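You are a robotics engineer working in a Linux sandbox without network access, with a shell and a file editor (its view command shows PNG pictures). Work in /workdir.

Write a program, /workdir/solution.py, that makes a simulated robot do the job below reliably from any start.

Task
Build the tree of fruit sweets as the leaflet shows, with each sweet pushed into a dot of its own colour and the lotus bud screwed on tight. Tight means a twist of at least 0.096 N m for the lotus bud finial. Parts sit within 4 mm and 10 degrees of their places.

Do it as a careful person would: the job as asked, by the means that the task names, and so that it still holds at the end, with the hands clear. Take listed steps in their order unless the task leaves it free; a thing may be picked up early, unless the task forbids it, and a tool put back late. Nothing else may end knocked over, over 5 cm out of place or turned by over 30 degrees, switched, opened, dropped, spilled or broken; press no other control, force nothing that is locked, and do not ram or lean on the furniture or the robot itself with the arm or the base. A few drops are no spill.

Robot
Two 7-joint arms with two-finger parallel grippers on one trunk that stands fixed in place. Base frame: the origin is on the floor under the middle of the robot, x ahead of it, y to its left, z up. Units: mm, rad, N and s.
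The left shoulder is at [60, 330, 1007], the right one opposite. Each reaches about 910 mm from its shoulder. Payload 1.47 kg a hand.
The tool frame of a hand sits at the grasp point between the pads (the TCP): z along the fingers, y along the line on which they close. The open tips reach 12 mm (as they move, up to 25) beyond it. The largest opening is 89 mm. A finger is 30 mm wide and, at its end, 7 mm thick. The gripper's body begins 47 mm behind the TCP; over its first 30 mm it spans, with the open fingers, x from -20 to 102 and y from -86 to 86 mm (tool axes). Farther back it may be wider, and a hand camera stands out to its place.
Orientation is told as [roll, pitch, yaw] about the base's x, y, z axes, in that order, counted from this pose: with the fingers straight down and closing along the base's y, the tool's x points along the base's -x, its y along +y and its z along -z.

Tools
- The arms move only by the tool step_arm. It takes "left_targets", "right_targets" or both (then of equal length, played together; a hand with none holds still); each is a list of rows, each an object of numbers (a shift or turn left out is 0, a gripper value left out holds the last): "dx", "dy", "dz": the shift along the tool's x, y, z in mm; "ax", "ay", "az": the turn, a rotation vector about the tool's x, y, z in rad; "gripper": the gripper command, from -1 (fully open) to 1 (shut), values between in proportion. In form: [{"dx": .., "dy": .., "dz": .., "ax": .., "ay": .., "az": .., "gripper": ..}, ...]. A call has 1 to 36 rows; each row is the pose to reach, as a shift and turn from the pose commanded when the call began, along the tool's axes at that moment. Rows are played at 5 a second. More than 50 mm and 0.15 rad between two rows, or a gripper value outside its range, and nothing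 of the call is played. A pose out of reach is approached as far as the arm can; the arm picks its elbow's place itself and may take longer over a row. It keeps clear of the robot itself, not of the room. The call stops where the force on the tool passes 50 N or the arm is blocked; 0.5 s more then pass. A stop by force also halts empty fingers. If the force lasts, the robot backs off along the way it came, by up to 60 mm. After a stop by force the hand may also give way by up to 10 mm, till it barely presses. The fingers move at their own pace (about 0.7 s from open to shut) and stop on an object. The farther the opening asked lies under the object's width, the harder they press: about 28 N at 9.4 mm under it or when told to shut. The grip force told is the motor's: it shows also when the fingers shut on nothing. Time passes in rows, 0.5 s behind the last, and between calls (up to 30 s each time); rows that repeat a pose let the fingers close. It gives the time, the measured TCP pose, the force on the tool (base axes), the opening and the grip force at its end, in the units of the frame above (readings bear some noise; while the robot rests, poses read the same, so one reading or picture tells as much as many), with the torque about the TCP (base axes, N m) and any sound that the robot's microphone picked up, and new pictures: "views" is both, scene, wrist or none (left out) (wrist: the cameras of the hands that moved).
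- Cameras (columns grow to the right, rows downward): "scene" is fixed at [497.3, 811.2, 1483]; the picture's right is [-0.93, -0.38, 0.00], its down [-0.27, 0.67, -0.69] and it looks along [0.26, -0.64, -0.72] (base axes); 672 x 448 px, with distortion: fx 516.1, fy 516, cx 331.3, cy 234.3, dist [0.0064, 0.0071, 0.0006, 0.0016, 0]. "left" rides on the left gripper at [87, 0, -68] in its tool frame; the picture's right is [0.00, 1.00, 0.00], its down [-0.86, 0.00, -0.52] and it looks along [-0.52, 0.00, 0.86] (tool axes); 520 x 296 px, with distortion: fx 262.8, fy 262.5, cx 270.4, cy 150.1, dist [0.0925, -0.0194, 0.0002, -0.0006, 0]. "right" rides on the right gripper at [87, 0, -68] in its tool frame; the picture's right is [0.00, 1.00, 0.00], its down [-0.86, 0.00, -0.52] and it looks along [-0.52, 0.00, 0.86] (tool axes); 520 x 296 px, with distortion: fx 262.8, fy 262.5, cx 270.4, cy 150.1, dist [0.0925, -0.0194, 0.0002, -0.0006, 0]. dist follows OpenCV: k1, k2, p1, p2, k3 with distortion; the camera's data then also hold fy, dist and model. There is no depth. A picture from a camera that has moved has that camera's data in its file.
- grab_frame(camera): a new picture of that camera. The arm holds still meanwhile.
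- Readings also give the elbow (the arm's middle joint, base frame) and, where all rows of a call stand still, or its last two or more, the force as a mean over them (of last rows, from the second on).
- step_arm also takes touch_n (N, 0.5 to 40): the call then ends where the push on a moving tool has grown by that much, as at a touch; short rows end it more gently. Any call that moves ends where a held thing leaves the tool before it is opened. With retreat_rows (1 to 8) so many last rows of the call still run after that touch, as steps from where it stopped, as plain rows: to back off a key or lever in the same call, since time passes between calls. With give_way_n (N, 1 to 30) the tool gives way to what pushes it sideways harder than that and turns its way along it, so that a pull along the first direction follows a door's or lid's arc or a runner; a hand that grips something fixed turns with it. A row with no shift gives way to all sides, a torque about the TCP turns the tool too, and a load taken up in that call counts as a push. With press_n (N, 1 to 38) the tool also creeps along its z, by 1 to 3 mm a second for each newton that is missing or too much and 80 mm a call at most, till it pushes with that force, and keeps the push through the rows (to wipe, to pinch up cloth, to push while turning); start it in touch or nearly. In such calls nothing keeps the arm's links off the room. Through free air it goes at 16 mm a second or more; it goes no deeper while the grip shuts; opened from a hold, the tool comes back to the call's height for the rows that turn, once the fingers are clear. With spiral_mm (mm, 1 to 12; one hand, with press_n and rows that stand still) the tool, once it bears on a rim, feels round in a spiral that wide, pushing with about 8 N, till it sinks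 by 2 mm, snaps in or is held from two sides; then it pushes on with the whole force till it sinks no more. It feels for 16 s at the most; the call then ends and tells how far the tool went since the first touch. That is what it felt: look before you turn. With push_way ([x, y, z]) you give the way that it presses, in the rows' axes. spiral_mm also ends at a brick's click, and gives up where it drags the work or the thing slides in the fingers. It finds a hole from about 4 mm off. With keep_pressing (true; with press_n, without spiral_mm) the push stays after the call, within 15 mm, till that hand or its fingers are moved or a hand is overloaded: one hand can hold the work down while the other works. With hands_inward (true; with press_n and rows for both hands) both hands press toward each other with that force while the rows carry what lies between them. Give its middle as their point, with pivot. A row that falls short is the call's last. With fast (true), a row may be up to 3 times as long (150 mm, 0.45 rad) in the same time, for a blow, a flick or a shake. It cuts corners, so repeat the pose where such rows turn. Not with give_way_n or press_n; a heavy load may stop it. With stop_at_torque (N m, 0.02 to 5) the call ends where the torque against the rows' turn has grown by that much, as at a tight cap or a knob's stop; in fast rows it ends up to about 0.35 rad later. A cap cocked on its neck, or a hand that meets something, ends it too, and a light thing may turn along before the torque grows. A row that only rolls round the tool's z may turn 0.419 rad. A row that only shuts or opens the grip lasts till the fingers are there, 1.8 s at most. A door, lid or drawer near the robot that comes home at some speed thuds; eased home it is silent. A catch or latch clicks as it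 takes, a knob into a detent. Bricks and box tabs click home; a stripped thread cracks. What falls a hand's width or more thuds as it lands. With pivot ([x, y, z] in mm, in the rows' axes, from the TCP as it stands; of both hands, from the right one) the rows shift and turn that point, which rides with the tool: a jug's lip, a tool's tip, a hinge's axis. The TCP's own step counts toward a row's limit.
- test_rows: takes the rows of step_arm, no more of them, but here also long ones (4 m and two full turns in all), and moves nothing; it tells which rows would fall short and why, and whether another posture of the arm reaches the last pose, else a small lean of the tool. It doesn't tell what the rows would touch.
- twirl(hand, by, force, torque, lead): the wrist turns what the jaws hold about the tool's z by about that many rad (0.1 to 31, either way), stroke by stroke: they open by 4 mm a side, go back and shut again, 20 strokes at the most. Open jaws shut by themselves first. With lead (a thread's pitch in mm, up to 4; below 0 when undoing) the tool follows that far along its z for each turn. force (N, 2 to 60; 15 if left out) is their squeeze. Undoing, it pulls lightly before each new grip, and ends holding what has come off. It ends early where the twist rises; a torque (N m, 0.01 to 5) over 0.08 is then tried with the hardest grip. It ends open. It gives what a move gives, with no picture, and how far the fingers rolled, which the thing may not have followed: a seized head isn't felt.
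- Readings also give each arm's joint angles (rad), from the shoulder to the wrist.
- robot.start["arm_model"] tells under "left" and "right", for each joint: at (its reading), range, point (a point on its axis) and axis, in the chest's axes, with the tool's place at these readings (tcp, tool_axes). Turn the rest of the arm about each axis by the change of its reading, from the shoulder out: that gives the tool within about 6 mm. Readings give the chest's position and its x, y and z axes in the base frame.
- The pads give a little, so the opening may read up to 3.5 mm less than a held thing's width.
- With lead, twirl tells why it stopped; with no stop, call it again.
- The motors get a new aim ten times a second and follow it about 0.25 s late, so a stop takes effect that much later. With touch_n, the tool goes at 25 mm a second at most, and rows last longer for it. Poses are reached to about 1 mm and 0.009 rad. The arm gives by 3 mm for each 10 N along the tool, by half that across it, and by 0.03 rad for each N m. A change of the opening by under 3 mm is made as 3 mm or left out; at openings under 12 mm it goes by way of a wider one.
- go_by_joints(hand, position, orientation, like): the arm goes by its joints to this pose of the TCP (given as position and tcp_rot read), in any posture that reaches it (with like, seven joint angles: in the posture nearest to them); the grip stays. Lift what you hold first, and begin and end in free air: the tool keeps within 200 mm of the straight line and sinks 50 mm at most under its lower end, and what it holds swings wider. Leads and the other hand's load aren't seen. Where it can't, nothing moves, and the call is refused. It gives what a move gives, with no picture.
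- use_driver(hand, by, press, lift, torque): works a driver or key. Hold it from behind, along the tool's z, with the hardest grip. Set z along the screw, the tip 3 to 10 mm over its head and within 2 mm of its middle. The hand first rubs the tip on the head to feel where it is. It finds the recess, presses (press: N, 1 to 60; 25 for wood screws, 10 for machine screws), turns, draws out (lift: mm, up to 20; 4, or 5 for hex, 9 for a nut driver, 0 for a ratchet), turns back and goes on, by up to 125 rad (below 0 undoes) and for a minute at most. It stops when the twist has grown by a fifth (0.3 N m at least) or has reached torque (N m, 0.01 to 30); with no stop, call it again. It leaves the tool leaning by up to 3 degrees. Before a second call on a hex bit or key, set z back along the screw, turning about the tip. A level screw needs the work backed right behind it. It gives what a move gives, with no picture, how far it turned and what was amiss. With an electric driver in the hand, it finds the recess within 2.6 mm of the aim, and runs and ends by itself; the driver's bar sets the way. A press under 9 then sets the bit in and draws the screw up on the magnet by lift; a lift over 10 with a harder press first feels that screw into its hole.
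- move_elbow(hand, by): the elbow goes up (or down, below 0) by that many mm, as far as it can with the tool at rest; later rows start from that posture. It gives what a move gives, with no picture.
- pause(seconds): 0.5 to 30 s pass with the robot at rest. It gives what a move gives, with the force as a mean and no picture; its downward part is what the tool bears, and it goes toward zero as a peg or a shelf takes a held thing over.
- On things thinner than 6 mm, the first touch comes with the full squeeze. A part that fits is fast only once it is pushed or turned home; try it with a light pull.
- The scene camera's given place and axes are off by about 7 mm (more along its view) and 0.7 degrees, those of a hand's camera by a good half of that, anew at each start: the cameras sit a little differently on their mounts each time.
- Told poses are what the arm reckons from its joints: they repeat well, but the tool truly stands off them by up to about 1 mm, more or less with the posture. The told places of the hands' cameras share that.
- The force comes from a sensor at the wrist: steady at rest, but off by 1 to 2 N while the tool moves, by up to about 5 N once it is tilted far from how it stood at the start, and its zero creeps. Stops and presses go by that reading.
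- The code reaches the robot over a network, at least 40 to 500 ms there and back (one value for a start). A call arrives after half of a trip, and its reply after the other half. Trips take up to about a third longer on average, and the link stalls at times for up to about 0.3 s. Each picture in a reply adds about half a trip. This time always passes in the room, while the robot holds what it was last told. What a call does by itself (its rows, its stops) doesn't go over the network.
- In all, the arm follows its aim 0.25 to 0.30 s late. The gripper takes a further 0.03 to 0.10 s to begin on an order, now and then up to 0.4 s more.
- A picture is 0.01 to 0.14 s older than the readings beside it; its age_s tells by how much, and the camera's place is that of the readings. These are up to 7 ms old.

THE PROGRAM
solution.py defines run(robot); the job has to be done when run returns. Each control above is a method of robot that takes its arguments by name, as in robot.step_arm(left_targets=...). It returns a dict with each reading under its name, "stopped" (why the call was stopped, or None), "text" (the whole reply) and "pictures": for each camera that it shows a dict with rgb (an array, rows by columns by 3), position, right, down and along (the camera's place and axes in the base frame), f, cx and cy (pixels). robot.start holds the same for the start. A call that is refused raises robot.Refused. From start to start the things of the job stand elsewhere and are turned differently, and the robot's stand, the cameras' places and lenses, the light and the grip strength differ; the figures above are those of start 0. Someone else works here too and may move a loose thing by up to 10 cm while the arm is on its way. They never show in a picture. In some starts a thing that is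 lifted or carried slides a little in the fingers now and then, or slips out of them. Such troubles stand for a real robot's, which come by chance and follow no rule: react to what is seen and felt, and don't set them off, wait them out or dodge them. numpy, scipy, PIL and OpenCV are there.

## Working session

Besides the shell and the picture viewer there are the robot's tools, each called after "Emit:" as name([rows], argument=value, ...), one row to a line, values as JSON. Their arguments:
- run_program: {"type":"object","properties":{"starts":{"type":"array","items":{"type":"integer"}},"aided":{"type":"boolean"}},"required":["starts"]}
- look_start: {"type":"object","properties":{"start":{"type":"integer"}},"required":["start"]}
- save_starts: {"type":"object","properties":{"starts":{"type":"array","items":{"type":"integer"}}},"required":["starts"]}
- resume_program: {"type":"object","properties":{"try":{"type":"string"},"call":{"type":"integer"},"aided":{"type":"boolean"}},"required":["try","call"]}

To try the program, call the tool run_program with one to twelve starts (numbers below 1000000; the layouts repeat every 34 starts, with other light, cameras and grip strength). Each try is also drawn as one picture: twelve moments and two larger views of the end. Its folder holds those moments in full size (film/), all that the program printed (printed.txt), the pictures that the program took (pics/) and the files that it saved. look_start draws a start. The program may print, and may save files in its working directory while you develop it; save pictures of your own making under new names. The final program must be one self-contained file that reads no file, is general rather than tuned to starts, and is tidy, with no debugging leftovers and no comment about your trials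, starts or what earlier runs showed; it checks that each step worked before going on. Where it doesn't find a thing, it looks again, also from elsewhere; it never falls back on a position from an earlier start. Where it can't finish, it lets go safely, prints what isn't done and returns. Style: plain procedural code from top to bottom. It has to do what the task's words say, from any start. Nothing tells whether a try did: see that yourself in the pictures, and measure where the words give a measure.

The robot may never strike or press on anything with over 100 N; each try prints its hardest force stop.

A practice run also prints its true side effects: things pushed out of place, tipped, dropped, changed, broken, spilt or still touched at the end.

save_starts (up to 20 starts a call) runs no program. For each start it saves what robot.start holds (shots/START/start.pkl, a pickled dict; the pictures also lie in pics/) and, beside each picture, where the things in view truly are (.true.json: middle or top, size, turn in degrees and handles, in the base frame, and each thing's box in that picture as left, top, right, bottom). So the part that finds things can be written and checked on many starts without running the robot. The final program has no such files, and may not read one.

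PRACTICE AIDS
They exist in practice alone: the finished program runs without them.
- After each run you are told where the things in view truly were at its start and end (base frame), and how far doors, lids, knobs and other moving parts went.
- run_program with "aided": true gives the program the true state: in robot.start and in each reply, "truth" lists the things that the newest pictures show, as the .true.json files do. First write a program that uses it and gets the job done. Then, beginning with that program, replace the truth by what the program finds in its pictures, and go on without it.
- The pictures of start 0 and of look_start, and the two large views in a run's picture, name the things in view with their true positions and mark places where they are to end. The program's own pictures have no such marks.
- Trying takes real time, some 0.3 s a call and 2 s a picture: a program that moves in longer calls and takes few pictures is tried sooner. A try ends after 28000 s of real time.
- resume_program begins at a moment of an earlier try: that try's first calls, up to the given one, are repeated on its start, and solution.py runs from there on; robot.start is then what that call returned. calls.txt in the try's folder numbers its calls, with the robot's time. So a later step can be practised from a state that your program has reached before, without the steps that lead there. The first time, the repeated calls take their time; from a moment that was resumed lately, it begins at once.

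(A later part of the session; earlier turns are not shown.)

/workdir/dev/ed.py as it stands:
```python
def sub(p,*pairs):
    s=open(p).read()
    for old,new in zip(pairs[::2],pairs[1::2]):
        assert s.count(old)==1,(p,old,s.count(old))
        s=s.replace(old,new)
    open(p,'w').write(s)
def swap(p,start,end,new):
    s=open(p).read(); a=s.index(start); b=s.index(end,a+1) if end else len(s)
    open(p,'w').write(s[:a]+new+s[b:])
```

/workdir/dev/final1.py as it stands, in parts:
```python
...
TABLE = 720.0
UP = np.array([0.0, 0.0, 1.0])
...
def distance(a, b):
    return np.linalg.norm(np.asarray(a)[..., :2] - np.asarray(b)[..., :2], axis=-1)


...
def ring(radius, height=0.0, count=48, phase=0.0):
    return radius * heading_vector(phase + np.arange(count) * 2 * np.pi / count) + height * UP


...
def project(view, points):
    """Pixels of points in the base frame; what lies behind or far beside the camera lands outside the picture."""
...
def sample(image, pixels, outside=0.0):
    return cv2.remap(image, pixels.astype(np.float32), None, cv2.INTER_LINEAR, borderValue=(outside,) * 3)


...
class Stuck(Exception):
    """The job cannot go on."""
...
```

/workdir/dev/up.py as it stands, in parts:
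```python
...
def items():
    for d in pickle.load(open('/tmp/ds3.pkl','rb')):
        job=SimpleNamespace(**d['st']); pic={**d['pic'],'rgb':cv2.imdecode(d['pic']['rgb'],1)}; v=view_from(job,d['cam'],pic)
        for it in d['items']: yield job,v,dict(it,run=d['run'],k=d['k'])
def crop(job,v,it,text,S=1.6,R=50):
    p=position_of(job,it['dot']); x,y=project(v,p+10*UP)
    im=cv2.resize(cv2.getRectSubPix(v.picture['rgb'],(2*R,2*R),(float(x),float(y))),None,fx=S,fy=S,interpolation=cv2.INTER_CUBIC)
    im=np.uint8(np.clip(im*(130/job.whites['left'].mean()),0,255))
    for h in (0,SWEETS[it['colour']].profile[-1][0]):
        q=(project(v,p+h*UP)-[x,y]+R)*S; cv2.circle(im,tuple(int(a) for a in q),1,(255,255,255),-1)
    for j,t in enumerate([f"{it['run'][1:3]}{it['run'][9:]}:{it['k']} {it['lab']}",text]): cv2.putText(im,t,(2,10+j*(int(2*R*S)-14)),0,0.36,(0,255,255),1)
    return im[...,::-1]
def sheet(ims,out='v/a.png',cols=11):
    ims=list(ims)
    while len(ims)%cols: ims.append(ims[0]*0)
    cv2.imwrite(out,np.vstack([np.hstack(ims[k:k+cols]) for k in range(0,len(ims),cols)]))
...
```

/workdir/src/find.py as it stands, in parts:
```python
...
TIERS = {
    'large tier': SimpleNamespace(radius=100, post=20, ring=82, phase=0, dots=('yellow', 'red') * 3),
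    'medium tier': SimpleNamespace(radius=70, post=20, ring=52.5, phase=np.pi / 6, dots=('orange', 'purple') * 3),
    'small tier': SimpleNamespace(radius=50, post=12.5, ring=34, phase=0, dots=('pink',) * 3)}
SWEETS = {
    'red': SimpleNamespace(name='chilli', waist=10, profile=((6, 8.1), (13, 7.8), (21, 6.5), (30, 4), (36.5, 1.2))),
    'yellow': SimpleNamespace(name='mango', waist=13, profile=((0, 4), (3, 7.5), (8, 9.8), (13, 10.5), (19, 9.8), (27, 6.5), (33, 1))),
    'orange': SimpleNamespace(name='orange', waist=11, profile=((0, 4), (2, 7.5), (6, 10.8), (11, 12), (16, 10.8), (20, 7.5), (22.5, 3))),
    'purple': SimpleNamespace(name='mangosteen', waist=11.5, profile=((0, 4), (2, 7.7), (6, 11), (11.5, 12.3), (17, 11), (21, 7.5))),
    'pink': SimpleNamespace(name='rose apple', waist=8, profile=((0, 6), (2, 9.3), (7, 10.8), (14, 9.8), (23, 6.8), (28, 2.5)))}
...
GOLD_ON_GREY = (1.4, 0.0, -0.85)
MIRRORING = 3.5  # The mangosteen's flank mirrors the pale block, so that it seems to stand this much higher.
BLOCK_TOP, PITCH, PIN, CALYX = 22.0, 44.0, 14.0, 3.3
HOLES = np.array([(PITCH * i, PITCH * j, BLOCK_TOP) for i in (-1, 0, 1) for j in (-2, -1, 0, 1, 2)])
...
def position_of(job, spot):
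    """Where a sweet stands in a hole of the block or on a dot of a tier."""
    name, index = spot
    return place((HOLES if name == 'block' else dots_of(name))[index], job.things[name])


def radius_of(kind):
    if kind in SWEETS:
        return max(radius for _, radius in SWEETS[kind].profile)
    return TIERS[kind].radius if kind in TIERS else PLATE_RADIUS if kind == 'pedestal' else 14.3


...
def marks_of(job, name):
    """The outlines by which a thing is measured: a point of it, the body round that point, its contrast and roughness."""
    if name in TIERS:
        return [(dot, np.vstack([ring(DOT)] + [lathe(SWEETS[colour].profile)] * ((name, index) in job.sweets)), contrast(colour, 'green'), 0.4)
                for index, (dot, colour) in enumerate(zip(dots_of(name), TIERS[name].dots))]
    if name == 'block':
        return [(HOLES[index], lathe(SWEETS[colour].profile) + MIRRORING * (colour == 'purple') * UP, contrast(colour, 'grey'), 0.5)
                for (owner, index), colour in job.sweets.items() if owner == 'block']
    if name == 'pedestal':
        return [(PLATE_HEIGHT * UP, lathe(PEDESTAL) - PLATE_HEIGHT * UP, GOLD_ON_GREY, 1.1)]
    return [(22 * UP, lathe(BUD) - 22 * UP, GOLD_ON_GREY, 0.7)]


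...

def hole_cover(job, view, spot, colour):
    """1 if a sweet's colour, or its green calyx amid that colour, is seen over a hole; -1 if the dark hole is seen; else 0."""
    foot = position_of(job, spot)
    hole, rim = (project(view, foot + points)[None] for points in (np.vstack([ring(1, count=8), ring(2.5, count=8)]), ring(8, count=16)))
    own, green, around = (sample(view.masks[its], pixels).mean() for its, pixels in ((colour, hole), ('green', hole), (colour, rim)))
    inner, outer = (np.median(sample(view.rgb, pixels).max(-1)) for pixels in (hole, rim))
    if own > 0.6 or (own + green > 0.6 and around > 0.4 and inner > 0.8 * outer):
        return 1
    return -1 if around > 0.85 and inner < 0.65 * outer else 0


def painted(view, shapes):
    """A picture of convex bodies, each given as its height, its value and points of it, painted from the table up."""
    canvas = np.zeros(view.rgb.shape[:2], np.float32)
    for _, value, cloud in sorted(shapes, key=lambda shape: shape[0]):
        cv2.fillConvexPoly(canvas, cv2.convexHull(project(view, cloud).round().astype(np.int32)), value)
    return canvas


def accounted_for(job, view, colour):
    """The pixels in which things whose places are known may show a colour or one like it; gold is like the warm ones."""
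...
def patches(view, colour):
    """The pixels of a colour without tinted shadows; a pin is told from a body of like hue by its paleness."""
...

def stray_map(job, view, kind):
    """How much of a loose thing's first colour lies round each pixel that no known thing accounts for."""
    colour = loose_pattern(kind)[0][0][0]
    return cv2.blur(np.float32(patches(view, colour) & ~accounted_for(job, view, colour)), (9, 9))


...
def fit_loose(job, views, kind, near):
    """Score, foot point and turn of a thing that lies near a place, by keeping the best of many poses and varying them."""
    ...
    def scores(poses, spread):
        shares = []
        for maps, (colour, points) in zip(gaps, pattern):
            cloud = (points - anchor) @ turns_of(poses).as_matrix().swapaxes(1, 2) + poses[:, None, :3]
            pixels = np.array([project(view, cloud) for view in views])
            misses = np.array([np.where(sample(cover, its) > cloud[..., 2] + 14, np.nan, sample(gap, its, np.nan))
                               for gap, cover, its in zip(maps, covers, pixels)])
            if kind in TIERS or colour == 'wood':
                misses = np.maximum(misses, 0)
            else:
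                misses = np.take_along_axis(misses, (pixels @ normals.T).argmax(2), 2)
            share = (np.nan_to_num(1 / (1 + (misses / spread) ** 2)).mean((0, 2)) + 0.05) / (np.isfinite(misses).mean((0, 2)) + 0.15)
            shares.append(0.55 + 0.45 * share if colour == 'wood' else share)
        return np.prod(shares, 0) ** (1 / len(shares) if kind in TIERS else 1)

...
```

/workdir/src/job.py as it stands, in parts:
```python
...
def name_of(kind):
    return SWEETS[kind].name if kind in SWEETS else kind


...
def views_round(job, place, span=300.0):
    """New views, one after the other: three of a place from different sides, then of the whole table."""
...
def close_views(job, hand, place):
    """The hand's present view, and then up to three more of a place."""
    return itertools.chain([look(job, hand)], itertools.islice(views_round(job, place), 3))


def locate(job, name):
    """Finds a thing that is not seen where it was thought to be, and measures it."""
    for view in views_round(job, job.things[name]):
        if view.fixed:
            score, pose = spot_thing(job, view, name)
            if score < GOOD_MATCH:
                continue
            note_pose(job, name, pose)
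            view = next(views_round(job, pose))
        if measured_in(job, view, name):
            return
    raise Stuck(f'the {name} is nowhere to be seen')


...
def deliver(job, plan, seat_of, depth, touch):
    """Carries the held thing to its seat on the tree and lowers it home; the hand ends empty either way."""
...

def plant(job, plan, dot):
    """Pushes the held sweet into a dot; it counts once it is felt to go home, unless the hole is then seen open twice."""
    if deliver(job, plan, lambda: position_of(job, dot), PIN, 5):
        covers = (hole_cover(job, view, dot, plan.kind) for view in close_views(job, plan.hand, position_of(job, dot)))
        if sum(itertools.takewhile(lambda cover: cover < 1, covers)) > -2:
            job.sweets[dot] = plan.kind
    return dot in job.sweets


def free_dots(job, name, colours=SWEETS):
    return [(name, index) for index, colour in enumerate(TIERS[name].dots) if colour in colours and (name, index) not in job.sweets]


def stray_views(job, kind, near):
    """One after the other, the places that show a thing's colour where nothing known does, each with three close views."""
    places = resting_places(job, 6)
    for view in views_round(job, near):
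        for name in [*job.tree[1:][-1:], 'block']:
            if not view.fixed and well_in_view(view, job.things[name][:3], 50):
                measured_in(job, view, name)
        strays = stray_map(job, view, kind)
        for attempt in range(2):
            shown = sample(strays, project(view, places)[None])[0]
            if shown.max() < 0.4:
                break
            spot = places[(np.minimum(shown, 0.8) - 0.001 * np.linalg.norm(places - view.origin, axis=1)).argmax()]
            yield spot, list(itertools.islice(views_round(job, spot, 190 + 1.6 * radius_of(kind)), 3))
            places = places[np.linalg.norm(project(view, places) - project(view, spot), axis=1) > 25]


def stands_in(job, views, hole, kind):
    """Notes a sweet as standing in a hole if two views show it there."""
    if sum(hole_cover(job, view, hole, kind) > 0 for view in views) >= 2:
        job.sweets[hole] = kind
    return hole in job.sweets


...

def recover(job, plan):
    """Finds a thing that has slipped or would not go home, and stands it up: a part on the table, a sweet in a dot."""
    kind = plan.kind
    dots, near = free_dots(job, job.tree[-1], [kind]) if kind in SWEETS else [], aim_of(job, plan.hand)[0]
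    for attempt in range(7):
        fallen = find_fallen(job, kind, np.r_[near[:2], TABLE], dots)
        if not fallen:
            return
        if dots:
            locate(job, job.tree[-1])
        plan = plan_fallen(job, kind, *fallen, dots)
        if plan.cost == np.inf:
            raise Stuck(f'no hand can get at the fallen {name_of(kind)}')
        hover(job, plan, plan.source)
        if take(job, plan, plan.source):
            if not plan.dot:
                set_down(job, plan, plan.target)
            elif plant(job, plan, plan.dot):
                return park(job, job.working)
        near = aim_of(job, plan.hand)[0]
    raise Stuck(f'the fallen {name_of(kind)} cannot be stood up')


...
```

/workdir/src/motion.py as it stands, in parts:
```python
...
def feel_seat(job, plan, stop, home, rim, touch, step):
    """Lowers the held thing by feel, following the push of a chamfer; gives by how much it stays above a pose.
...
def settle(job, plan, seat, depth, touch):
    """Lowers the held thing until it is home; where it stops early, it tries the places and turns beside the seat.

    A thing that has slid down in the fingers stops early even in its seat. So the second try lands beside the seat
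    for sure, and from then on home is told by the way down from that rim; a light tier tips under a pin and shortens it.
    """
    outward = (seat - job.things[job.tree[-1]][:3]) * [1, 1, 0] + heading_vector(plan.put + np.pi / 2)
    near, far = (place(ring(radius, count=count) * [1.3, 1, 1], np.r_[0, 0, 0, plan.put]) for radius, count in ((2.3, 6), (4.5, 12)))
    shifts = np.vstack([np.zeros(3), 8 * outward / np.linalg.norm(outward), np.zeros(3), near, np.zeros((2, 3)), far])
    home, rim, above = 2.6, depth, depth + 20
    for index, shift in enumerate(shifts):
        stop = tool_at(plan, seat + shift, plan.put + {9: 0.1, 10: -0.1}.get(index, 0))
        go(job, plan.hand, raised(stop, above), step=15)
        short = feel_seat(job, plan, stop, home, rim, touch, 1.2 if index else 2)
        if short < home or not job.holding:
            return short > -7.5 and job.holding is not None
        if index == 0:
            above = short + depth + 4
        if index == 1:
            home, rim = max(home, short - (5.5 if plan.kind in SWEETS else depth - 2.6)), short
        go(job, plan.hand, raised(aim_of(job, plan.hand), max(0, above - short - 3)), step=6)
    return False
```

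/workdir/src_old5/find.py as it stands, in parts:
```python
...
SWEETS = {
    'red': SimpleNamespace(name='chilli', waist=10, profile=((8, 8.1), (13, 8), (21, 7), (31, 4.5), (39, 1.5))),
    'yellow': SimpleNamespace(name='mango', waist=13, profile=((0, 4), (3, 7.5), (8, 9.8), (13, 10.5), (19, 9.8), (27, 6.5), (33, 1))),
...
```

```bash
cd /workdir && python - <<'E'
import sys; sys.path.insert(0,'dev')
from ed import *
p='src/find.py'
swap(p,'def hole_cover','def painted','')
sub(p,'def stray_map','''def stance(job, view, spot, colour):
    """1 if a sweet is seen standing in a hole; -1 if the dark hole is seen, or the sweet beside it or turned over; else 0."""
    def shown(image, height, *radii):
        return sample(image, project(view, position_of(job, spot) + np.vstack([ring(radius, height, 24) for radius in radii]))[None])

    own, green = view.masks[colour], view.masks['green']
    planted = SimpleNamespace(things=job.things, sweets={**job.sweets, spot: colour})
    beside = shown(np.float32(patches(view, colour) & ~accounted_for(planted, view, colour)), 9, 14, 18, 22).mean()
    calyx = colour not in ('orange', 'purple') or shown(green, 23, 1, 2.5, 4).mean() > 0.02
    if beside > 0.008 or (not calyx and shown(own, 23, 1, 2.5, 4).mean() > 0.7):
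        return -1
    over, greenish, around = shown(own, 0, 1, 2.5).mean(), shown(green, 0, 1, 2.5).mean(), shown(own, 0, 8).mean()
    inner, outer = (np.median(shown(view.rgb, 0, *radii).max(-1)) for radii in ((1, 2.5), (8,)))
    if over > 0.6 or (over + greenish > 0.6 and around > 0.4 and inner > 0.8 * outer):
        return int(calyx)
    return -1 if around > 0.85 and inner < 0.65 * outer else 0


def stray_map''')
E
cat > dev/up3.py <<'E'
import sys; sys.path[:0]=['dev']
from up import *
C=collections.Counter(); ims=[]
for job,v,it in items():
    s=stance(job,v,it['dot'],it['colour']); C[it['colour'],it['lab'],s]+=1
    if (it['lab']=='in')!=(s==1) and not (it['lab']=='empty' and s==0): ims.append((it['lab'],s,it['colour'],crop(job,v,it,f"{s} d{it['d']:.0f} h{it['h']:.0f}")))
print(sorted(C.items()))
sheet([i[3] for i in sorted(ims,key=lambda i:i[:3])][:88])
E
python dev/up3.py
```

```text
[(('orange', 'empty', -1), 13), (('orange', 'empty', 0), 15), (('orange', 'in', -1), 8), (('orange', 'in', 0), 17), (('orange', 'in', 1), 152), (('pink', 'empty', -1), 21), (('pink', 'empty', 0), 19), (('pink', 'in', -1), 1), (('pink', 'in', 0), 5), (('pink', 'in', 1), 107), (('pink', 'near', -1), 2), (('purple', 'empty', -1), 19), (('purple', 'empty', 0), 14), (('purple', 'empty', 1), 1), (('purple', 'in', 0), 22), (('purple', 'in', 1), 175), (('purple', 'near', -1), 1), (('red', 'in', 0), 1), (('red', 'in', 1), 210), (('red', 'near', -1), 1), (('yellow', 'in', 0), 3), (('yellow', 'in', 1), 173), (('yellow', 'near', -1), 21)]
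```

View /workdir/v/a.png

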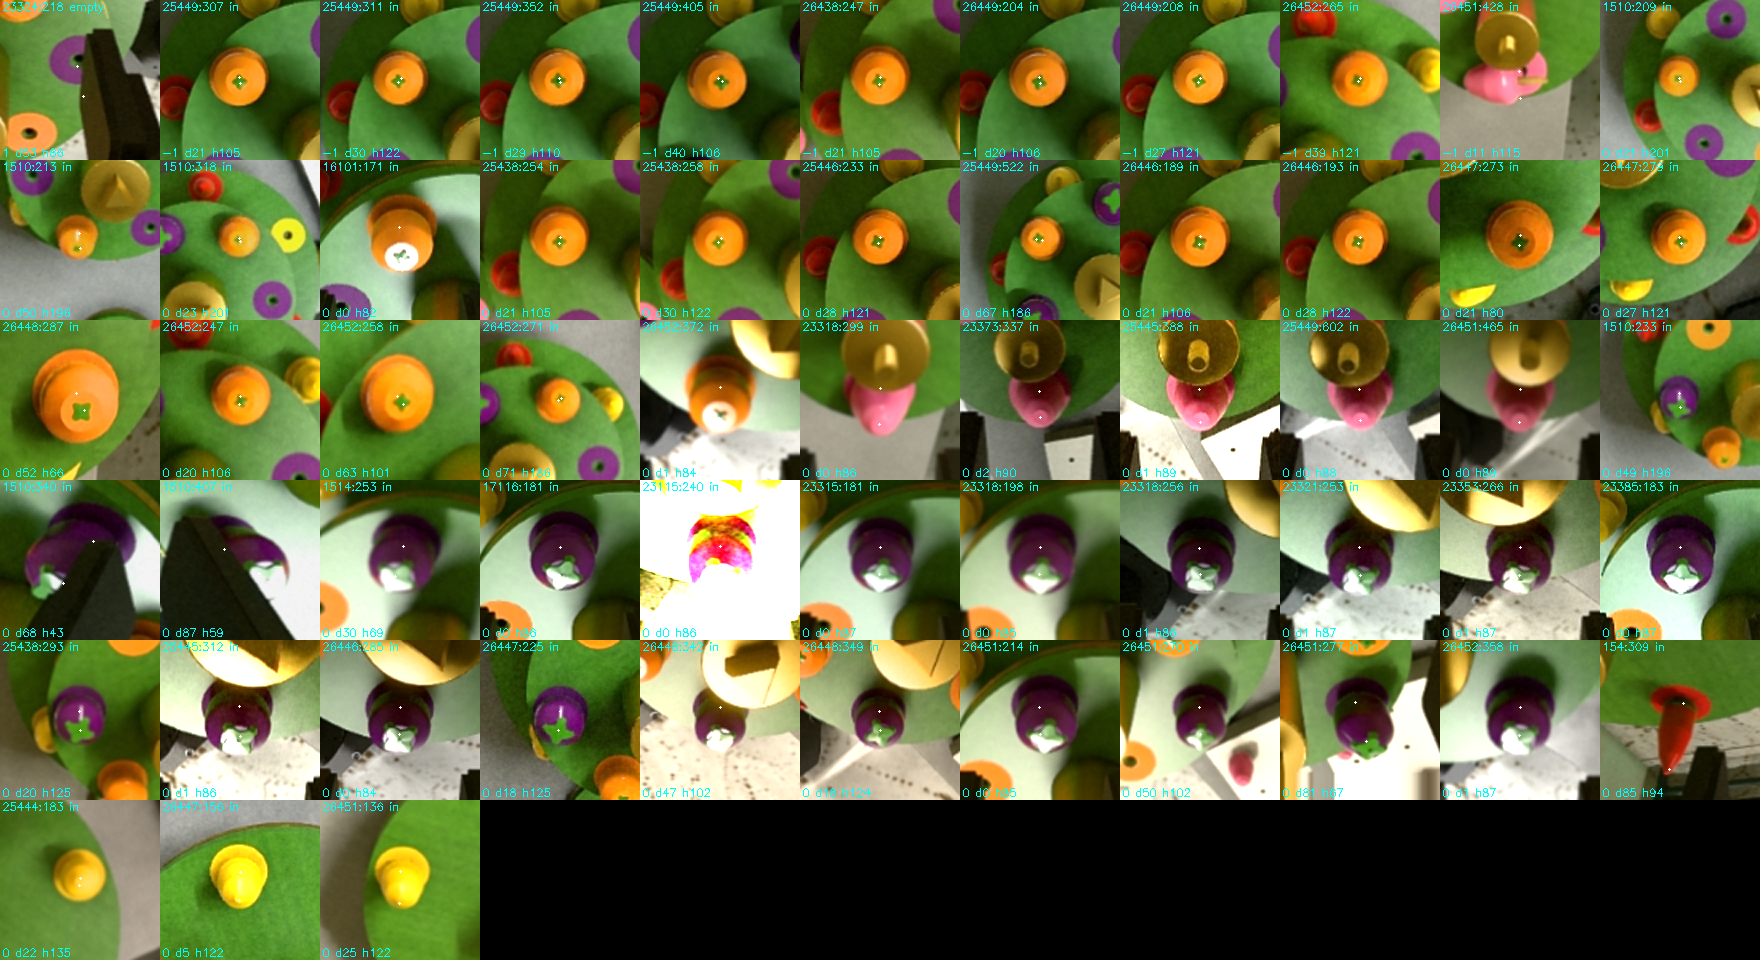

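```bash
cd /workdir && python - <<'E'
import sys; sys.path.insert(0,'dev')
from ed import *
p='src/find.py'
swap(p,'def stance','def stray_map','''def stance(job, view, spot, colour):
    """1 if a sweet is seen standing in a hole; -1 if the dark hole is seen, or the sweet beside it or turned over; else 0.

    From straight above, an orange's calyx cannot be told from the hole.
    """
    def shown(image, height, *radii):
        return sample(image, project(view, foot + np.vstack([ring(radius, height, 24) for radius in radii]))[None])

    foot, own, green = position_of(job, spot), view.masks[colour], view.masks['green']
    planted = SimpleNamespace(things=job.things, sweets={**job.sweets, spot: colour})
    beside = shown(np.float32(patches(view, colour) & ~accounted_for(planted, view, colour)), 9, 14, 18, 22).mean()
    calyx = colour not in ('orange', 'purple') or shown(green, 23, 1, 2.5, 4).mean() > 0.02
    if beside > 0.008 or (not calyx and shown(own, 23, 1, 2.5, 4).mean() > 0.7):
        return -1
    if colour == 'orange' and distance(view.origin, foot) < 0.25 * (view.origin[2] - foot[2]):
        return 0
    over, greenish, around = shown(own, 0, 1, 2.5).mean(), shown(green, 0, 1, 2.5).mean(), shown(own, 0, 8).mean()
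    inner, outer = (np.median(shown(view.rgb, 0, *radii).max(-1)) for radii in ((1, 2.5), (8,)))
    if over > 0.6 or (over + greenish > 0.6 and around > 0.5 and inner > 0.8 * outer):
        return int(calyx)
    return -1 if around > 0.85 and inner < 0.65 * outer else 0


''')
p='src/job.py'
swap(p,'def plant','def free_dots','''def plant(job, plan, dot):
    """Pushes the held sweet into a dot; it counts once it is felt to go home, unless two views speak against that before one shows it."""
    if deliver(job, plan, lambda: position_of(job, dot), PIN, 5):
        stances = (stance(job, view, dot, plan.kind) for view in close_views(job, plan.hand, position_of(job, dot)))
        if sum(itertools.takewhile(lambda its: its < 1, stances)) > -2:
            job.sweets[dot] = plan.kind
    return dot in job.sweets


''')
swap(p,'def stands_in','def recover','''def stands_in(job, kind, holes, views=None):
    """Notes a sweet as standing in the first of these holes in which close views show it."""
    for hole in holes:
        if sum(stance(job, view, hole, kind) for view in views or three_views(job, position_of(job, hole), kind)) > 0:
            job.sweets[hole] = kind
            return True
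    return False


def find_fallen(job, kind, near, dots):
    """Foot point and turn of a thing that has fallen; None, and its place noted, if it stands on the table or in a hole."""
    def close_to(point):
        empty = [('block', index) for index in range(len(HOLES)) if ('block', index) not in job.sweets and kind in SWEETS]
        return [hole for hole in dots + empty if distance(point, position_of(job, hole)) < 20]

    if stands_in(job, kind, close_to(near)):
        return None
    for spot, views in stray_views(job, kind, near):
        score, foot, turn = fit_loose(job, views, kind, spot)
        ahead, _, axis = turn.as_matrix().T
        upright, clear = axis[2] > 0.99, score > (0.6 if kind in TIERS else 0.41)
        if stands_in(job, kind, close_to(foot + 11 * axis), views):
            return None
        if clear and upright and kind not in SWEETS and foot[2] < TABLE + 7:
            job.things[kind] = np.array([*foot[:2], TABLE, np.arctan2(ahead[1], ahead[0]) * (kind in TIERS)])
            return None
        if clear and not (upright and kind in SWEETS):
            return foot, turn
    if stands_in(job, kind, dots):
        return None
    raise Stuck(f'the {name_of(kind)} has fallen out of sight')


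''')
sub(p,"yield spot, list(itertools.islice(views_round(job, spot, 190 + 1.6 * radius_of(kind)), 3))","yield spot, three_views(job, spot, kind)",
"def locate(job, name):",'''def three_views(job, place, kind):
    """Views of a place from three sides, from as close as the size of a thing allows."""
    return list(itertools.islice(views_round(job, place, 190 + 1.6 * radius_of(kind)), 3))


def locate(job, name):''')
E
python dev/up3.py; wc -l /tmp/ev_old.txt
```

```text
[(('orange', 'empty', -1), 13), (('orange', 'empty', 0), 15), (('orange', 'in', 0), 36), (('orange', 'in', 1), 141), (('pink', 'empty', -1), 21), (('pink', 'empty', 0), 19), (('pink', 'in', -1), 1), (('pink', 'in', 0), 5), (('pink', 'in', 1), 107), (('pink', 'near', -1), 2), (('purple', 'empty', -1), 19), (('purple', 'empty', 0), 14), (('purple', 'empty', 1), 1), (('purple', 'in', 0), 23), (('purple', 'in', 1), 174), (('purple', 'near', -1), 1), (('red', 'in', 0), 1), (('red', 'in', 1), 210), (('red', 'near', -1), 1), (('yellow', 'in', 0), 3), (('yellow', 'in', 1), 173), (('yellow', 'near', -1), 21)]
0 /tmp/ev_old.txt
```

```bash
cd /workdir && for x in "023_start321 496" "023_start325 363" "023_start329 378" "025_start343 380" "025_start446 523" "026_start450 416" "017_start113 391" "017_start116 314" "017_start122 443" "016_start102 179"; do set -- $x; echo "== $1"; awk -v n=$2 'NR<=n+1{a[NR]=$0} END{for(i=n;i>0;i--) if(a[i]~/^> settle/) break; for(j=i+1;j<=n;j++) print a[j]}' runs/$1/dev.txt | sed -E 's/\[[^]]*\] F/F/; s/ T .* w [0-9.]+ [0-9.]+//' | cut -c1-90; done
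```

```text
== 023_start321
  #319 745.5 r 3 [582.4 115.4 970.2] F [-0.6, 0.0, 0.2]  
  #320 750.4 r 23 [583.1 114.7 939.1] F [-0.5, -0.1, 0.3] touch stopped in row 20 (right h
  #321 751.7 r 2 [582.8 114.9 941.7] F [-0.5, 0.1, 0.1]  
  #322 753.0 r 2 [583.1 115.3 942.2] F [-0.3, 0.1, -0.1]  
  #323 755.4 r 14 [582.7 114.9 938.8] F [-0.1, 0.1, 0.7] touch stopped in row 8 (right han
== 023_start325
  #237 478.9 r 3 [565.   77.4 908. ] F [0.2, 0.1, -0.6]  
  #238 482.5 r 23 [564.1  77.8 884.4] F [-2.1, -0.5, -0.1] touch stopped in row 15 (right 
  #239 483.6 r 2 [565.7  77.  888. ] F [-0.3, 0.0, -0.5]  
  #240 484.6 r 2 [565.3  77.2 887.8] F [-0.2, -0.1, -0.5]  
  #241 488.4 r 20 [563.4  77.3 872.9] F [0.0, 0.4, 0.6] touch stopped in row 16 (right han
== 023_start329
  #243 542.4 r 3 [588.7  92.4 908.5] F [-0.7, -0.3, 0.2]  
  #244 546.1 r 23 [589.1  91.9 887. ] F [-1.1, -0.5, 0.0] touch stopped in row 14 (right h
  #245 547.3 r 2 [588.7  91.9 890.3] F [-0.5, -0.1, -0.1]  
  #246 548.6 r 2 [588.6  91.6 889.9] F [-0.7, -0.4, 0.0]  
  #247 550.9 r 21 [588.1  91.6 884.8] F [-0.8, -0.2, -0.1] touch stopped in row 8 (right h
  #248 552.1 r 2 [588.4  92.3 887.5] F [-0.7, -0.3, -0.2]  
  #249 553.5 r 2 [588.3  92.3 887.3] F [-0.8, -0.1, 0.1]  
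  #250 557.6 r 19 [587.2  91.2 873.3] F [-2.3, -2.2, 1.8] touch stopped in row 17 (right h
== 025_start343
  #242 482.1 r 3 [559.5 127.4 909.2] F [0.5, -0.4, 0.2]  
  #243 486.1 r 23 [557.6 126.7 878. ] F [-2.4, -2.7, 1.7] touch stopped in row 17 (right h
  #244 487.1 r 2 [558.5 126.5 880.6] F [-1.9, -2.4, 1.0]  
  #245 488.1 r 2 [558.1 126.4 880.7] F [-2.0, -3.0, 0.7]  
  #246 491.0 r 14 [557.7 126.4 872.4] F [-2.8, -3.6, 1.6] touch stopped in row 11 (right h
== 025_start446
  #340 668.1 r 3 [540.   78.1 907.9] F [-0.6, 0.5, -0.4]  
  #341 671.6 r 23 [539.2  77.8 886.3] F [-1.5, -0.2, -0.1] touch stopped in row 15 (right 
  #342 672.6 r 2 [539.8  77.5 889.6] F [-0.6, 0.6, -0.3]  
  #343 673.7 r 2 [540.6  76.7 889.6] F [-0.5, 0.5, -0.4]  
  #344 677.6 r 22 [539.2  76.7 874.7] F [-1.1, 0.4, 0.4] touch stopped in row 17 (right ha
== 026_start450
  #262 507.0 r 3 [587.5  95.  909.8] F [-0.8, 0.0, -0.3]  
  #263 510.4 r 23 [586.8  93.9 888.4] F [-1.6, -0.5, 0.6] touch stopped in row 14 (right h
  #264 511.4 r 2 [587.2  94.3 890.6] F [-0.4, -0.2, -0.8]  
  #265 512.8 r 4 [587.3  94.4 906. ] F [-0.7, -0.2, -0.3]  
  #266 513.8 r 2 [582.9  88.4 906.2] F [-0.6, -0.1, -0.2]  
  #267 518.5 r 23 [583.4  87.7 887.5] F [-0.8, 0.0, 0.7] touch stopped in row 21 (right ha
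  #268 519.5 r 2 [583.3  87.8 890.7] F [-0.8, -0.3, -0.1]  
  #269 520.5 r 2 [583.4  87.9 890.8] F [-0.8, -0.1, -0.1]  
  #270 522.5 r 22 [582.9  87.9 885.8] F [-0.9, 0.2, 0.7] touch stopped in row 8 (right han
  #271 523.6 r 2 [582.8  87.8 889.8] F [-0.9, -0.5, 0.9]  
  #272 524.6 r 2 [583.   87.7 888.9] F [-0.8, -0.4, 1.1]  
  #273 528.7 r 20 [582.5  89.1 874.1] F [-0.7, 0.2, 0.9] touch stopped in row 17 (right ha
== 017_start113
  #252 554.3 r 3 [538.1 126.9 908.1] F [0.4, -0.3, -0.2]  
  #253 558.3 r 23 [537.7 126.8 882.1] F [-1.6, -1.1, 1.2] touch stopped in row 16 (right h
  #254 559.6 r 2 [538.8 126.6 884.8] F [-1.2, -1.3, 0.0]  
  #255 560.8 r 2 [537.4 126.3 885. ] F [-0.6, -0.5, 0.5]  
  #256 564.4 r 18 [537.2 126.7 875.1] F [-0.1, -0.3, 0.9] touch stopped in row 13 (right h
== 017_start116
  #205 393.7 l 3 [559.  215.3 909.3] F [0.7, 0.1, 0.0]  
  #206 397.0 l 23 [559.8 216.2 887.4] F [0.7, -0.4, 0.0] touch stopped in row 14 (left han
  #207 398.0 l 2 [559.9 216.1 890.3] F [0.7, -0.1, -0.2]  
  #208 399.0 l 2 [559.5 214.7 890.3] F [1.0, 0.0, -0.2]  
  #209 403.2 l 22 [558.7 215.4 873.1] F [-1.1, 1.8, 2.5] touch stopped in row 18 (left han
== 017_start122
  #287 567.0 l 3 [622.6 121.8 910.8] F [0.1, 0.9, 0.1]  
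  #288 570.5 l 23 [623.  122.5 888.7] F [-0.5, 1.7, 0.2] touch stopped in row 15 (left han
  #289 571.6 l 2 [623.  122.5 891.6] F [0.3, 1.2, -0.2]  
  #290 572.7 l 2 [621.4 123.6 892.1] F [0.2, 0.8, 0.0]  
  #291 576.8 l 21 [621.6 123.  875.7] F [0.1, 1.4, 1.4] touch stopped in row 17 (left hand
== 016_start102
  #114 249.0 l 4 [554.4 254.5 837.8] F [-0.1, -0.2, 0.2]  
  #115 251.4 l 13 [554.9 254.7 827.9] F [-0.1, 0.0, 0.3] touch stopped in row 7 (left hand
  #116 252.7 l 2 [555.1 254.8 831.8] F [0.1, -0.2, 0.1]  
  #117 254.1 l 2 [558.7 253.8 832.5] F [0.0, -0.2, 0.3]  
  #118 255.9 l 11 [558.8 253.7 829.7] F [-0.3, -0.1, 0.7] touch stopped in row 4 (left han
  #119 257.3 l 2 [558.4 253.7 834. ] F [0.1, -0.2, 0.0]  
  #120 258.7 l 2 [556.9 257.9 833.7] F [0.0, -0.2, 0.3]  
  #121 261.6 l 11 [556.4 258.2 814.7] F [-0.5, -0.2, 0.5] touch stopped in row 10 (left ha
```

```bash
cd /workdir && python - <<'E'
import sys; sys.path.insert(0,'dev')
from ed import *
sub('src/motion.py',"short = feel_seat(job, plan, stop, home, rim, touch, 1.2 if index else 2)","short = feel_seat(job, plan, stop, home, 0 if index == 1 else rim, touch, 1.2 if index else 2)")
E
timeout 570 python dev/ev2.py red yellow orange purple pink bud small medium > /tmp/ev_new.txt; wc -l /tmp/ev_old.txt /tmp/ev_new.txt
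```

```text
  269 /tmp/ev_old.txt
  269 /tmp/ev_new.txt
  538 total
```

```bash
cd /workdir && cat > dev/cmp.py <<'E'
import re,sys,numpy as np,collections
def rd(f):
    R={}
    for l in open(f):
        m=re.match(r'(\d+) (\D+?) (\d\.\d+) lean (\d+) (?:true (\d+) err \[(.*?)\]|None)',l)
        if m: R[int(m[1])]=(m[2],float(m[3]),int(m[4]),m[5] and int(m[5]),m[6] and np.linalg.norm([float(x) for x in m[6].split()]))
    return R
def cls(r):
    k,s,l,t,e=r; clear=s>(0.6 if 'tier' in k else 0.41)
    if t is None: return 'none-clear' if clear and l>8 else 'none'
    if t<8 and 'tier' not in k and k!='bud': return 'stand-false' if clear and l>8 else 'stand'
    return ('good' if e<5 and abs(l-t)<20 else 'WRONG') if clear else 'unclear'
A,B=rd(sys.argv[1]),rd(sys.argv[2])
print(collections.Counter(map(cls,A.values())));print(collections.Counter(map(cls,B.values())))
for i in A:
    if cls(A[i])!=cls(B[i]) or cls(B[i]) in('WRONG',): print(i,cls(A[i]),cls(B[i]),A[i][:4],A[i][4] and round(A[i][4],1),B[i][1:3],B[i][4] and round(B[i][4],1))
for k in ('red','pink','purple','orange','yellow'): print(k,*[np.round([np.mean([r[j] for r in R.values() if r[0]==k and cls(r)=='good']) for j in (1,4)],2) for R in (A,B)])
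E
python dev/cmp.py /tmp/ev_old.txt /tmp/ev_new.txt
```

```text
Counter({'good': 90, 'none': 71, 'stand': 60, 'none-clear': 22, 'unclear': 15, 'WRONG': 10, 'stand-false': 1})
Counter({'good': 96, 'none': 66, 'stand': 59, 'none-clear': 27, 'WRONG': 13, 'unclear': 6, 'stand-false': 2})
14 WRONG WRONG ('orange', 0.59, 62, 90) 3.7 (0.59, 62) 3.7
68 none none-clear ('orange', 0.46, 0, None) None (0.44, 134) None
109 WRONG good ('purple', 0.49, 0, 90) 10.8 (0.51, 90) 2.8
111 WRONG good ('purple', 0.49, 134, 90) 4.8 (0.52, 90) 2.9
112 WRONG good ('purple', 0.5, 134, 90) 4.8 (0.54, 90) 2.6
116 WRONG WRONG ('orange', 0.59, 62, 90) 4.1 (0.59, 62) 4.0
122 none-clear none ('bud', 0.52, 86, None) None (0.37, 0) None
132 none-clear none ('bud', 0.59, 86, None) None (0.38, 86) None
156 WRONG good ('medium tier', 0.63, 62, 61) 6.5 (0.7, 61) 0.9
157 good WRONG ('medium tier', 0.67, 60, 61) 3.5 (0.66, 61) 5.2
160 unclear good ('medium tier', 0.4, 47, 61) 65.9 (0.69, 61) 1.2
162 WRONG good ('medium tier', 0.61, 62, 61) 5.4 (0.67, 61) 1.8
170 none none-clear ('bud', 0.4, 0, None) None (0.45, 86) None
179 none none-clear ('bud', 0.34, 86, None) None (0.51, 86) None
180 none none-clear ('bud', 0.33, 86, None) None (0.49, 86) None
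182 unclear WRONG ('small tier', 0.57, 24, 0) 59.1 (0.66, 60) 24.3
183 unclear WRONG ('small tier', 0.59, 43, 0) 67.9 (0.65, 48) 73.1
184 unclear WRONG ('small tier', 0.57, 24, 0) 11.6 (0.67, 8) 5.5
185 WRONG WRONG ('small tier', 0.67, 53, 0) 29.7 (0.71, 45) 25.3
205 unclear WRONG ('small tier', 0.6, 35, 0) 38.5 (0.73, 44) 91.9
210 stand stand-false ('yellow', 0.4, 0, 0) 2.1 (0.45, 88) 83.0
221 WRONG WRONG ('small tier', 0.62, 30, 0) 63.6 (0.65, 29) 66.6
222 unclear WRONG ('small tier', 0.59, 58, 0) 78.2 (0.65, 30) 81.1
223 unclear good ('small tier', 0.6, 48, 0) 81.4 (0.64, 1) 0.8
241 unclear WRONG ('small tier', 0.59, 28, 0) 66.4 (0.66, 53) 76.4
242 unclear WRONG ('small tier', 0.59, 33, 0) 73.1 (0.62, 37) 72.2
243 WRONG WRONG ('small tier', 0.65, 47, 0) 25.6 (0.72, 48) 24.4
283 none none-clear ('pink', 0.26, 0, None) None (0.55, 106) None
285 none none-clear ('pink', 0.36, 0, None) None (0.58, 106) None
286 none none-clear ('pink', 0.34, 0, None) None (0.49, 93) None
red [0.56 1.23] [0.61 2.76]
pink [0.56 1.21] [0.56 1.17]
purple [0.62 1.33] [0.6  1.59]
orange [0.61 1.1 ] [0.61 1.08]
yellow [0.62 1.23] [0.62 1.24]
```

```bash
cd /workdir && python - <<'E'
import sys; sys.path.insert(0,'dev')
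from ed import *
sub('src/find.py',"profile=((6, 8.1), (13, 7.8), (21, 6.5), (30, 4), (36.5, 1.2))","profile=((8, 8.1), (13, 8), (21, 7), (31, 4.5), (39, 1.5))",
"MIRRORING = 3.5  # The mangosteen's flank mirrors the pale block, so that it seems to stand this much higher.\n",
"SEEMS_HIGHER = {'purple': 3.5, 'red': -2.7}  # On the pale block a glossy flank and a thin tip lose their colour.\n",
"+ MIRRORING * (colour == 'purple') * UP","+ SEEMS_HIGHER.get(colour, 0) * UP")
E
python dev/ev2.py 122 132 170 179 180 68 210 14 116 && cp /tmp/a.png v/a.png; grep -E "^(122|132|170|179|180|68|210) " /tmp/ev_old.txt; grep " bud " /tmp/ev_old.txt | cut -c1-60 | paste - <(grep " bud " /tmp/ev_new.txt| cut -c1-60)
```

```text
14 orange 0.59 lean 62 true 90 err [ 0.9 -0.8 -3.5]  2.1s
68 orange 0.44 lean 134 None [703.8 121.8 736.1] 1.7s
116 orange 0.59 lean 62 true 90 err [-1.3  1.4 -3.5]  1.8s
122 bud 0.37 lean 0 None [718.2 270.5 744. ] 1.6s
132 bud 0.38 lean 86 None [662.6 166.4 734.4] 1.6s
170 bud 0.45 lean 86 None [635.5 299.1 734.4] 1.7s
179 bud 0.51 lean 86 None [950.  175.6 734.4] 1.4s
180 bud 0.49 lean 86 None [949.6 243.7 734.4] 1.6s
210 yellow 0.45 lean 88 true 0 err [ 42.3  25.1 -66.8]  2.0s
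68 orange 0.46 lean 0 None [705.5 125.7 724.5] 1.5s
122 bud 0.52 lean 86 None [706.3 282.8 734.4] 1.5s
132 bud 0.59 lean 86 None [640.7 195.7 734.4] 1.1s
170 bud 0.40 lean 0 None [624.6 298.6 744. ] 1.4s
179 bud 0.34 lean 86 None [947.  240.6 734.4] 1.5s
180 bud 0.33 lean 86 None [930.3 215.6 734.4] 1.5s
210 yellow 0.40 lean 0 true 0 err [-1.8 -1.  -0.5]  2.0s
77 bud 0.60 lean 0 None [603.8 307.2 744. ] 1.1s	77 bud 0.60 lean 0 None [603.8 307.2 744. ] 1.4s
120 bud 0.30 lean 0 None [715.6 270.6 744. ] 0.9s	120 bud 0.30 lean 0 None [715.6 270.6 744. ] 1.4s
121 bud 0.31 lean 0 None [716.  270.2 744. ] 1.1s	121 bud 0.31 lean 0 None [716.  270.2 744. ] 1.2s
122 bud 0.52 lean 86 None [706.3 282.8 734.4] 1.5s	122 bud 0.37 lean 0 None [718.2 270.5 744. ] 1.4s
123 bud 0.31 lean 0 None [704.9 264.4 744. ] 1.2s	123 bud 0.31 lean 0 None [704.9 264.5 744. ] 1.3s
124 bud 0.34 lean 0 None [717.1 262.1 744. ] 1.2s	124 bud 0.34 lean 0 None [717.  262.1 744. ] 1.3s
125 bud 0.38 lean 0 None [719.6 273.2 744. ] 1.0s	125 bud 0.38 lean 0 None [719.6 273.2 744. ] 1.4s
126 bud 0.35 lean 0 None [720.9 279.2 744. ] 1.1s	126 bud 0.35 lean 0 None [720.9 279.2 744. ] 1.2s
127 bud 0.36 lean 86 None [707.8 246.8 734.4] 1.0s	127 bud 0.36 lean 86 None [707.8 246.9 734.4] 1.1s
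128 bud 0.44 lean 86 None [698.4 287.  734.4] 1.1s	128 bud 0.42 lean 86 None [700.  287.4 734.4] 1.4s
129 bud 0.38 lean 86 None [706.8 274.9 734.4] 0.9s	129 bud 0.40 lean 86 None [706.  256.  734.4] 1.2s
130 bud 0.36 lean 0 None [722.4 270.6 744. ] 1.3s	130 bud 0.36 lean 0 None [722.5 270.6 744. ] 1.2s
131 bud 0.37 lean 0 None [721.5 270.6 744. ] 1.0s	131 bud 0.37 lean 0 None [721.5 270.5 744. ] 1.1s
132 bud 0.59 lean 86 None [640.7 195.7 734.4] 1.1s	132 bud 0.38 lean 86 None [662.6 166.4 734.4] 1.1s
135 bud 0.52 lean 0 None [576.3 267.3 744. ] 1.5s	135 bud 0.52 lean 0 None [576.4 267.3 744. ] 1.2s
137 bud 0.52 lean 0 None [647.5 493.7 744. ] 1.4s	137 bud 0.52 lean 0 None [647.5 493.8 744. ] 1.1s
141 bud 0.72 lean 86 true 90 err [ 0.5 -0.7 -0.6]  1.5s	141 bud 0.72 lean 86 true 90 err [ 0.5 -0.7 -0.6]  1.2s
142 bud 0.64 lean 0 true 0 err [ 0.8 -0.3  0. ]  1.2s	142 bud 0.64 lean 0 true 0 err [ 0.8 -0.2  0. ]  1.1s
143 bud 0.56 lean 0 None [580.7 333.4 744. ] 1.5s	143 bud 0.56 lean 0 None [580.7 333.4 744. ] 1.3s
150 bud 0.72 lean 86 None [701.  512.8 734.4] 1.4s	150 bud 0.72 lean 86 None [701.  512.7 734.4] 1.4s
151 bud 0.62 lean 0 None [695.5 503.5 744. ] 1.3s	151 bud 0.62 lean 0 None [695.6 503.7 744. ] 1.4s
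169 bud 0.46 lean 86 None [629.3 242.2 734.4] 1.3s	169 bud 0.46 lean 86 None [629.2 242.2 734.4] 1.4s
170 bud 0.40 lean 0 None [624.6 298.6 744. ] 1.4s	170 bud 0.45 lean 86 None [635.5 299.1 734.4] 1.3s
171 bud 0.45 lean 86 None [634.1 299.4 734.4] 1.4s	171 bud 0.45 lean 86 None [634.1 299.3 734.4] 1.3s
172 bud 0.55 lean 0 None [619.6 296.4 744. ] 2.1s	172 bud 0.55 lean 0 None [619.7 296.4 744. ] 1.3s
177 bud 0.63 lean 86 None [637.8 280.9 734.4] 1.5s	177 bud 0.63 lean 86 None [637.8 280.9 734.4] 1.4s
178 bud 0.60 lean 0 None [632.3 280.  744. ] 1.2s	178 bud 0.60 lean 0 None [632.3 280.  744. ] 1.4s
179 bud 0.34 lean 86 None [947.  240.6 734.4] 1.5s	179 bud 0.51 lean 86 None [950.  175.6 734.4] 1.4s
180 bud 0.33 lean 86 None [930.3 215.6 734.4] 1.5s	180 bud 0.49 lean 86 None [949.6 243.7 734.4] 1.3s
195 bud 0.38 lean 86 None [595.7 198.6 861.4] 1.5s	195 bud 0.39 lean 86 None [614.6 200.3 861.4] 1.4s
196 bud 0.38 lean 86 None [618.8 215.1 801.4] 1.7s	196 bud 0.31 lean 0 None [626.5 217.7 871. ] 1.3s
197 bud 0.13 lean 86 None [ 483.1 -262.7  734.4] 1.4s	197 bud 0.13 lean 86 None [ 482.  -263.2  734.4] 1.2s
198 bud 0.34 lean 0 None [553.4 169.4 871. ] 1.4s	198 bud 0.37 lean 86 None [563.4 159.8 861.4] 1.4s
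258 bud 0.65 lean 0 None [702.5 219.1 744. ] 1.5s	258 bud 0.65 lean 0 None [702.5 219.1 744. ] 1.2s
```

View /workdir/v/a.png

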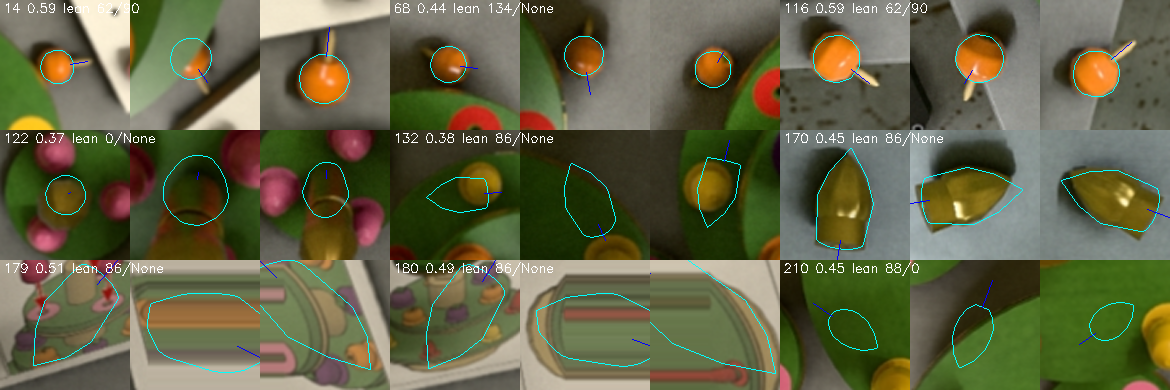

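```bash
cd /workdir && python - <<'E'
import sys; sys.path.insert(0,'dev')
from ed import *
sub('src/find.py',"share = (np.nan_to_num(1 / (1 + (misses / spread) ** 2)).mean((0, 2)) + 0.05) / (np.isfinite(misses).mean((0, 2)) + 0.15)",
"share = (np.nan_to_num(1.1 / (1 + (misses / spread) ** 2)).mean((0, 2)) + 0.05) / (np.isfinite(misses).mean((0, 2)) + 0.25)")
E
(python dev/ev2.py red yellow pink bud > /tmp/ev_a.txt & python dev/ev2.py orange purple small medium > /tmp/ev_b.txt; wait); cat /tmp/ev_a.txt /tmp/ev_b.txt > /tmp/ev_new2.txt; python dev/cmp.py /tmp/ev_new.txt /tmp/ev_new2.txt
```

```text
Counter({'good': 96, 'none': 66, 'stand': 59, 'none-clear': 27, 'WRONG': 13, 'unclear': 6, 'stand-false': 2})
Counter({'good': 95, 'none': 66, 'stand': 61, 'none-clear': 27, 'unclear': 13, 'WRONG': 7})
14 WRONG WRONG ('orange', 0.59, 62, 90) 3.7 (0.55, 62) 3.7
75 good unclear ('pink', 0.42, 93, 93) 1.2 (0.36, 93) 1.2
116 WRONG WRONG ('orange', 0.59, 62, 90) 4.0 (0.6, 62) 4.0
157 WRONG unclear ('medium tier', 0.66, 61, 61) 5.2 (0.56, 63) 9.2
162 good unclear ('medium tier', 0.67, 61, 61) 1.8 (0.46, 53) 25.3
182 WRONG WRONG ('small tier', 0.66, 60, 0) 24.3 (0.63, 59) 23.9
183 WRONG unclear ('small tier', 0.65, 48, 0) 73.1 (0.57, 13) 3.1
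184 WRONG good ('small tier', 0.67, 8, 0) 5.5 (0.64, 3) 3.0
185 WRONG WRONG ('small tier', 0.71, 45, 0) 25.3 (0.68, 47) 26.7
205 WRONG WRONG ('small tier', 0.73, 44, 0) 91.9 (0.68, 38) 23.7
210 stand-false stand ('yellow', 0.45, 88, 0) 83.0 (0.29, 0) 2.4
221 WRONG WRONG ('small tier', 0.65, 29, 0) 66.6 (0.62, 54) 21.9
222 WRONG unclear ('small tier', 0.65, 30, 0) 81.1 (0.57, 20) 66.9
241 WRONG unclear ('small tier', 0.66, 53, 0) 76.4 (0.6, 2) 1.3
242 WRONG unclear ('small tier', 0.62, 37, 0) 72.2 (0.58, 37) 24.9
243 WRONG WRONG ('small tier', 0.72, 48, 0) 24.4 (0.7, 43) 25.0
290 stand-false stand ('orange', 0.42, 134, 0) 13.8 (0.33, 134) 13.7
red [0.61 2.76] [0.56 1.21]
pink [0.56 1.17] [0.64 1.21]
purple [0.6  1.59] [0.61 1.57]
orange [0.61 1.08] [0.61 1.15]
yellow [0.62 1.24] [0.61 1.28]
```

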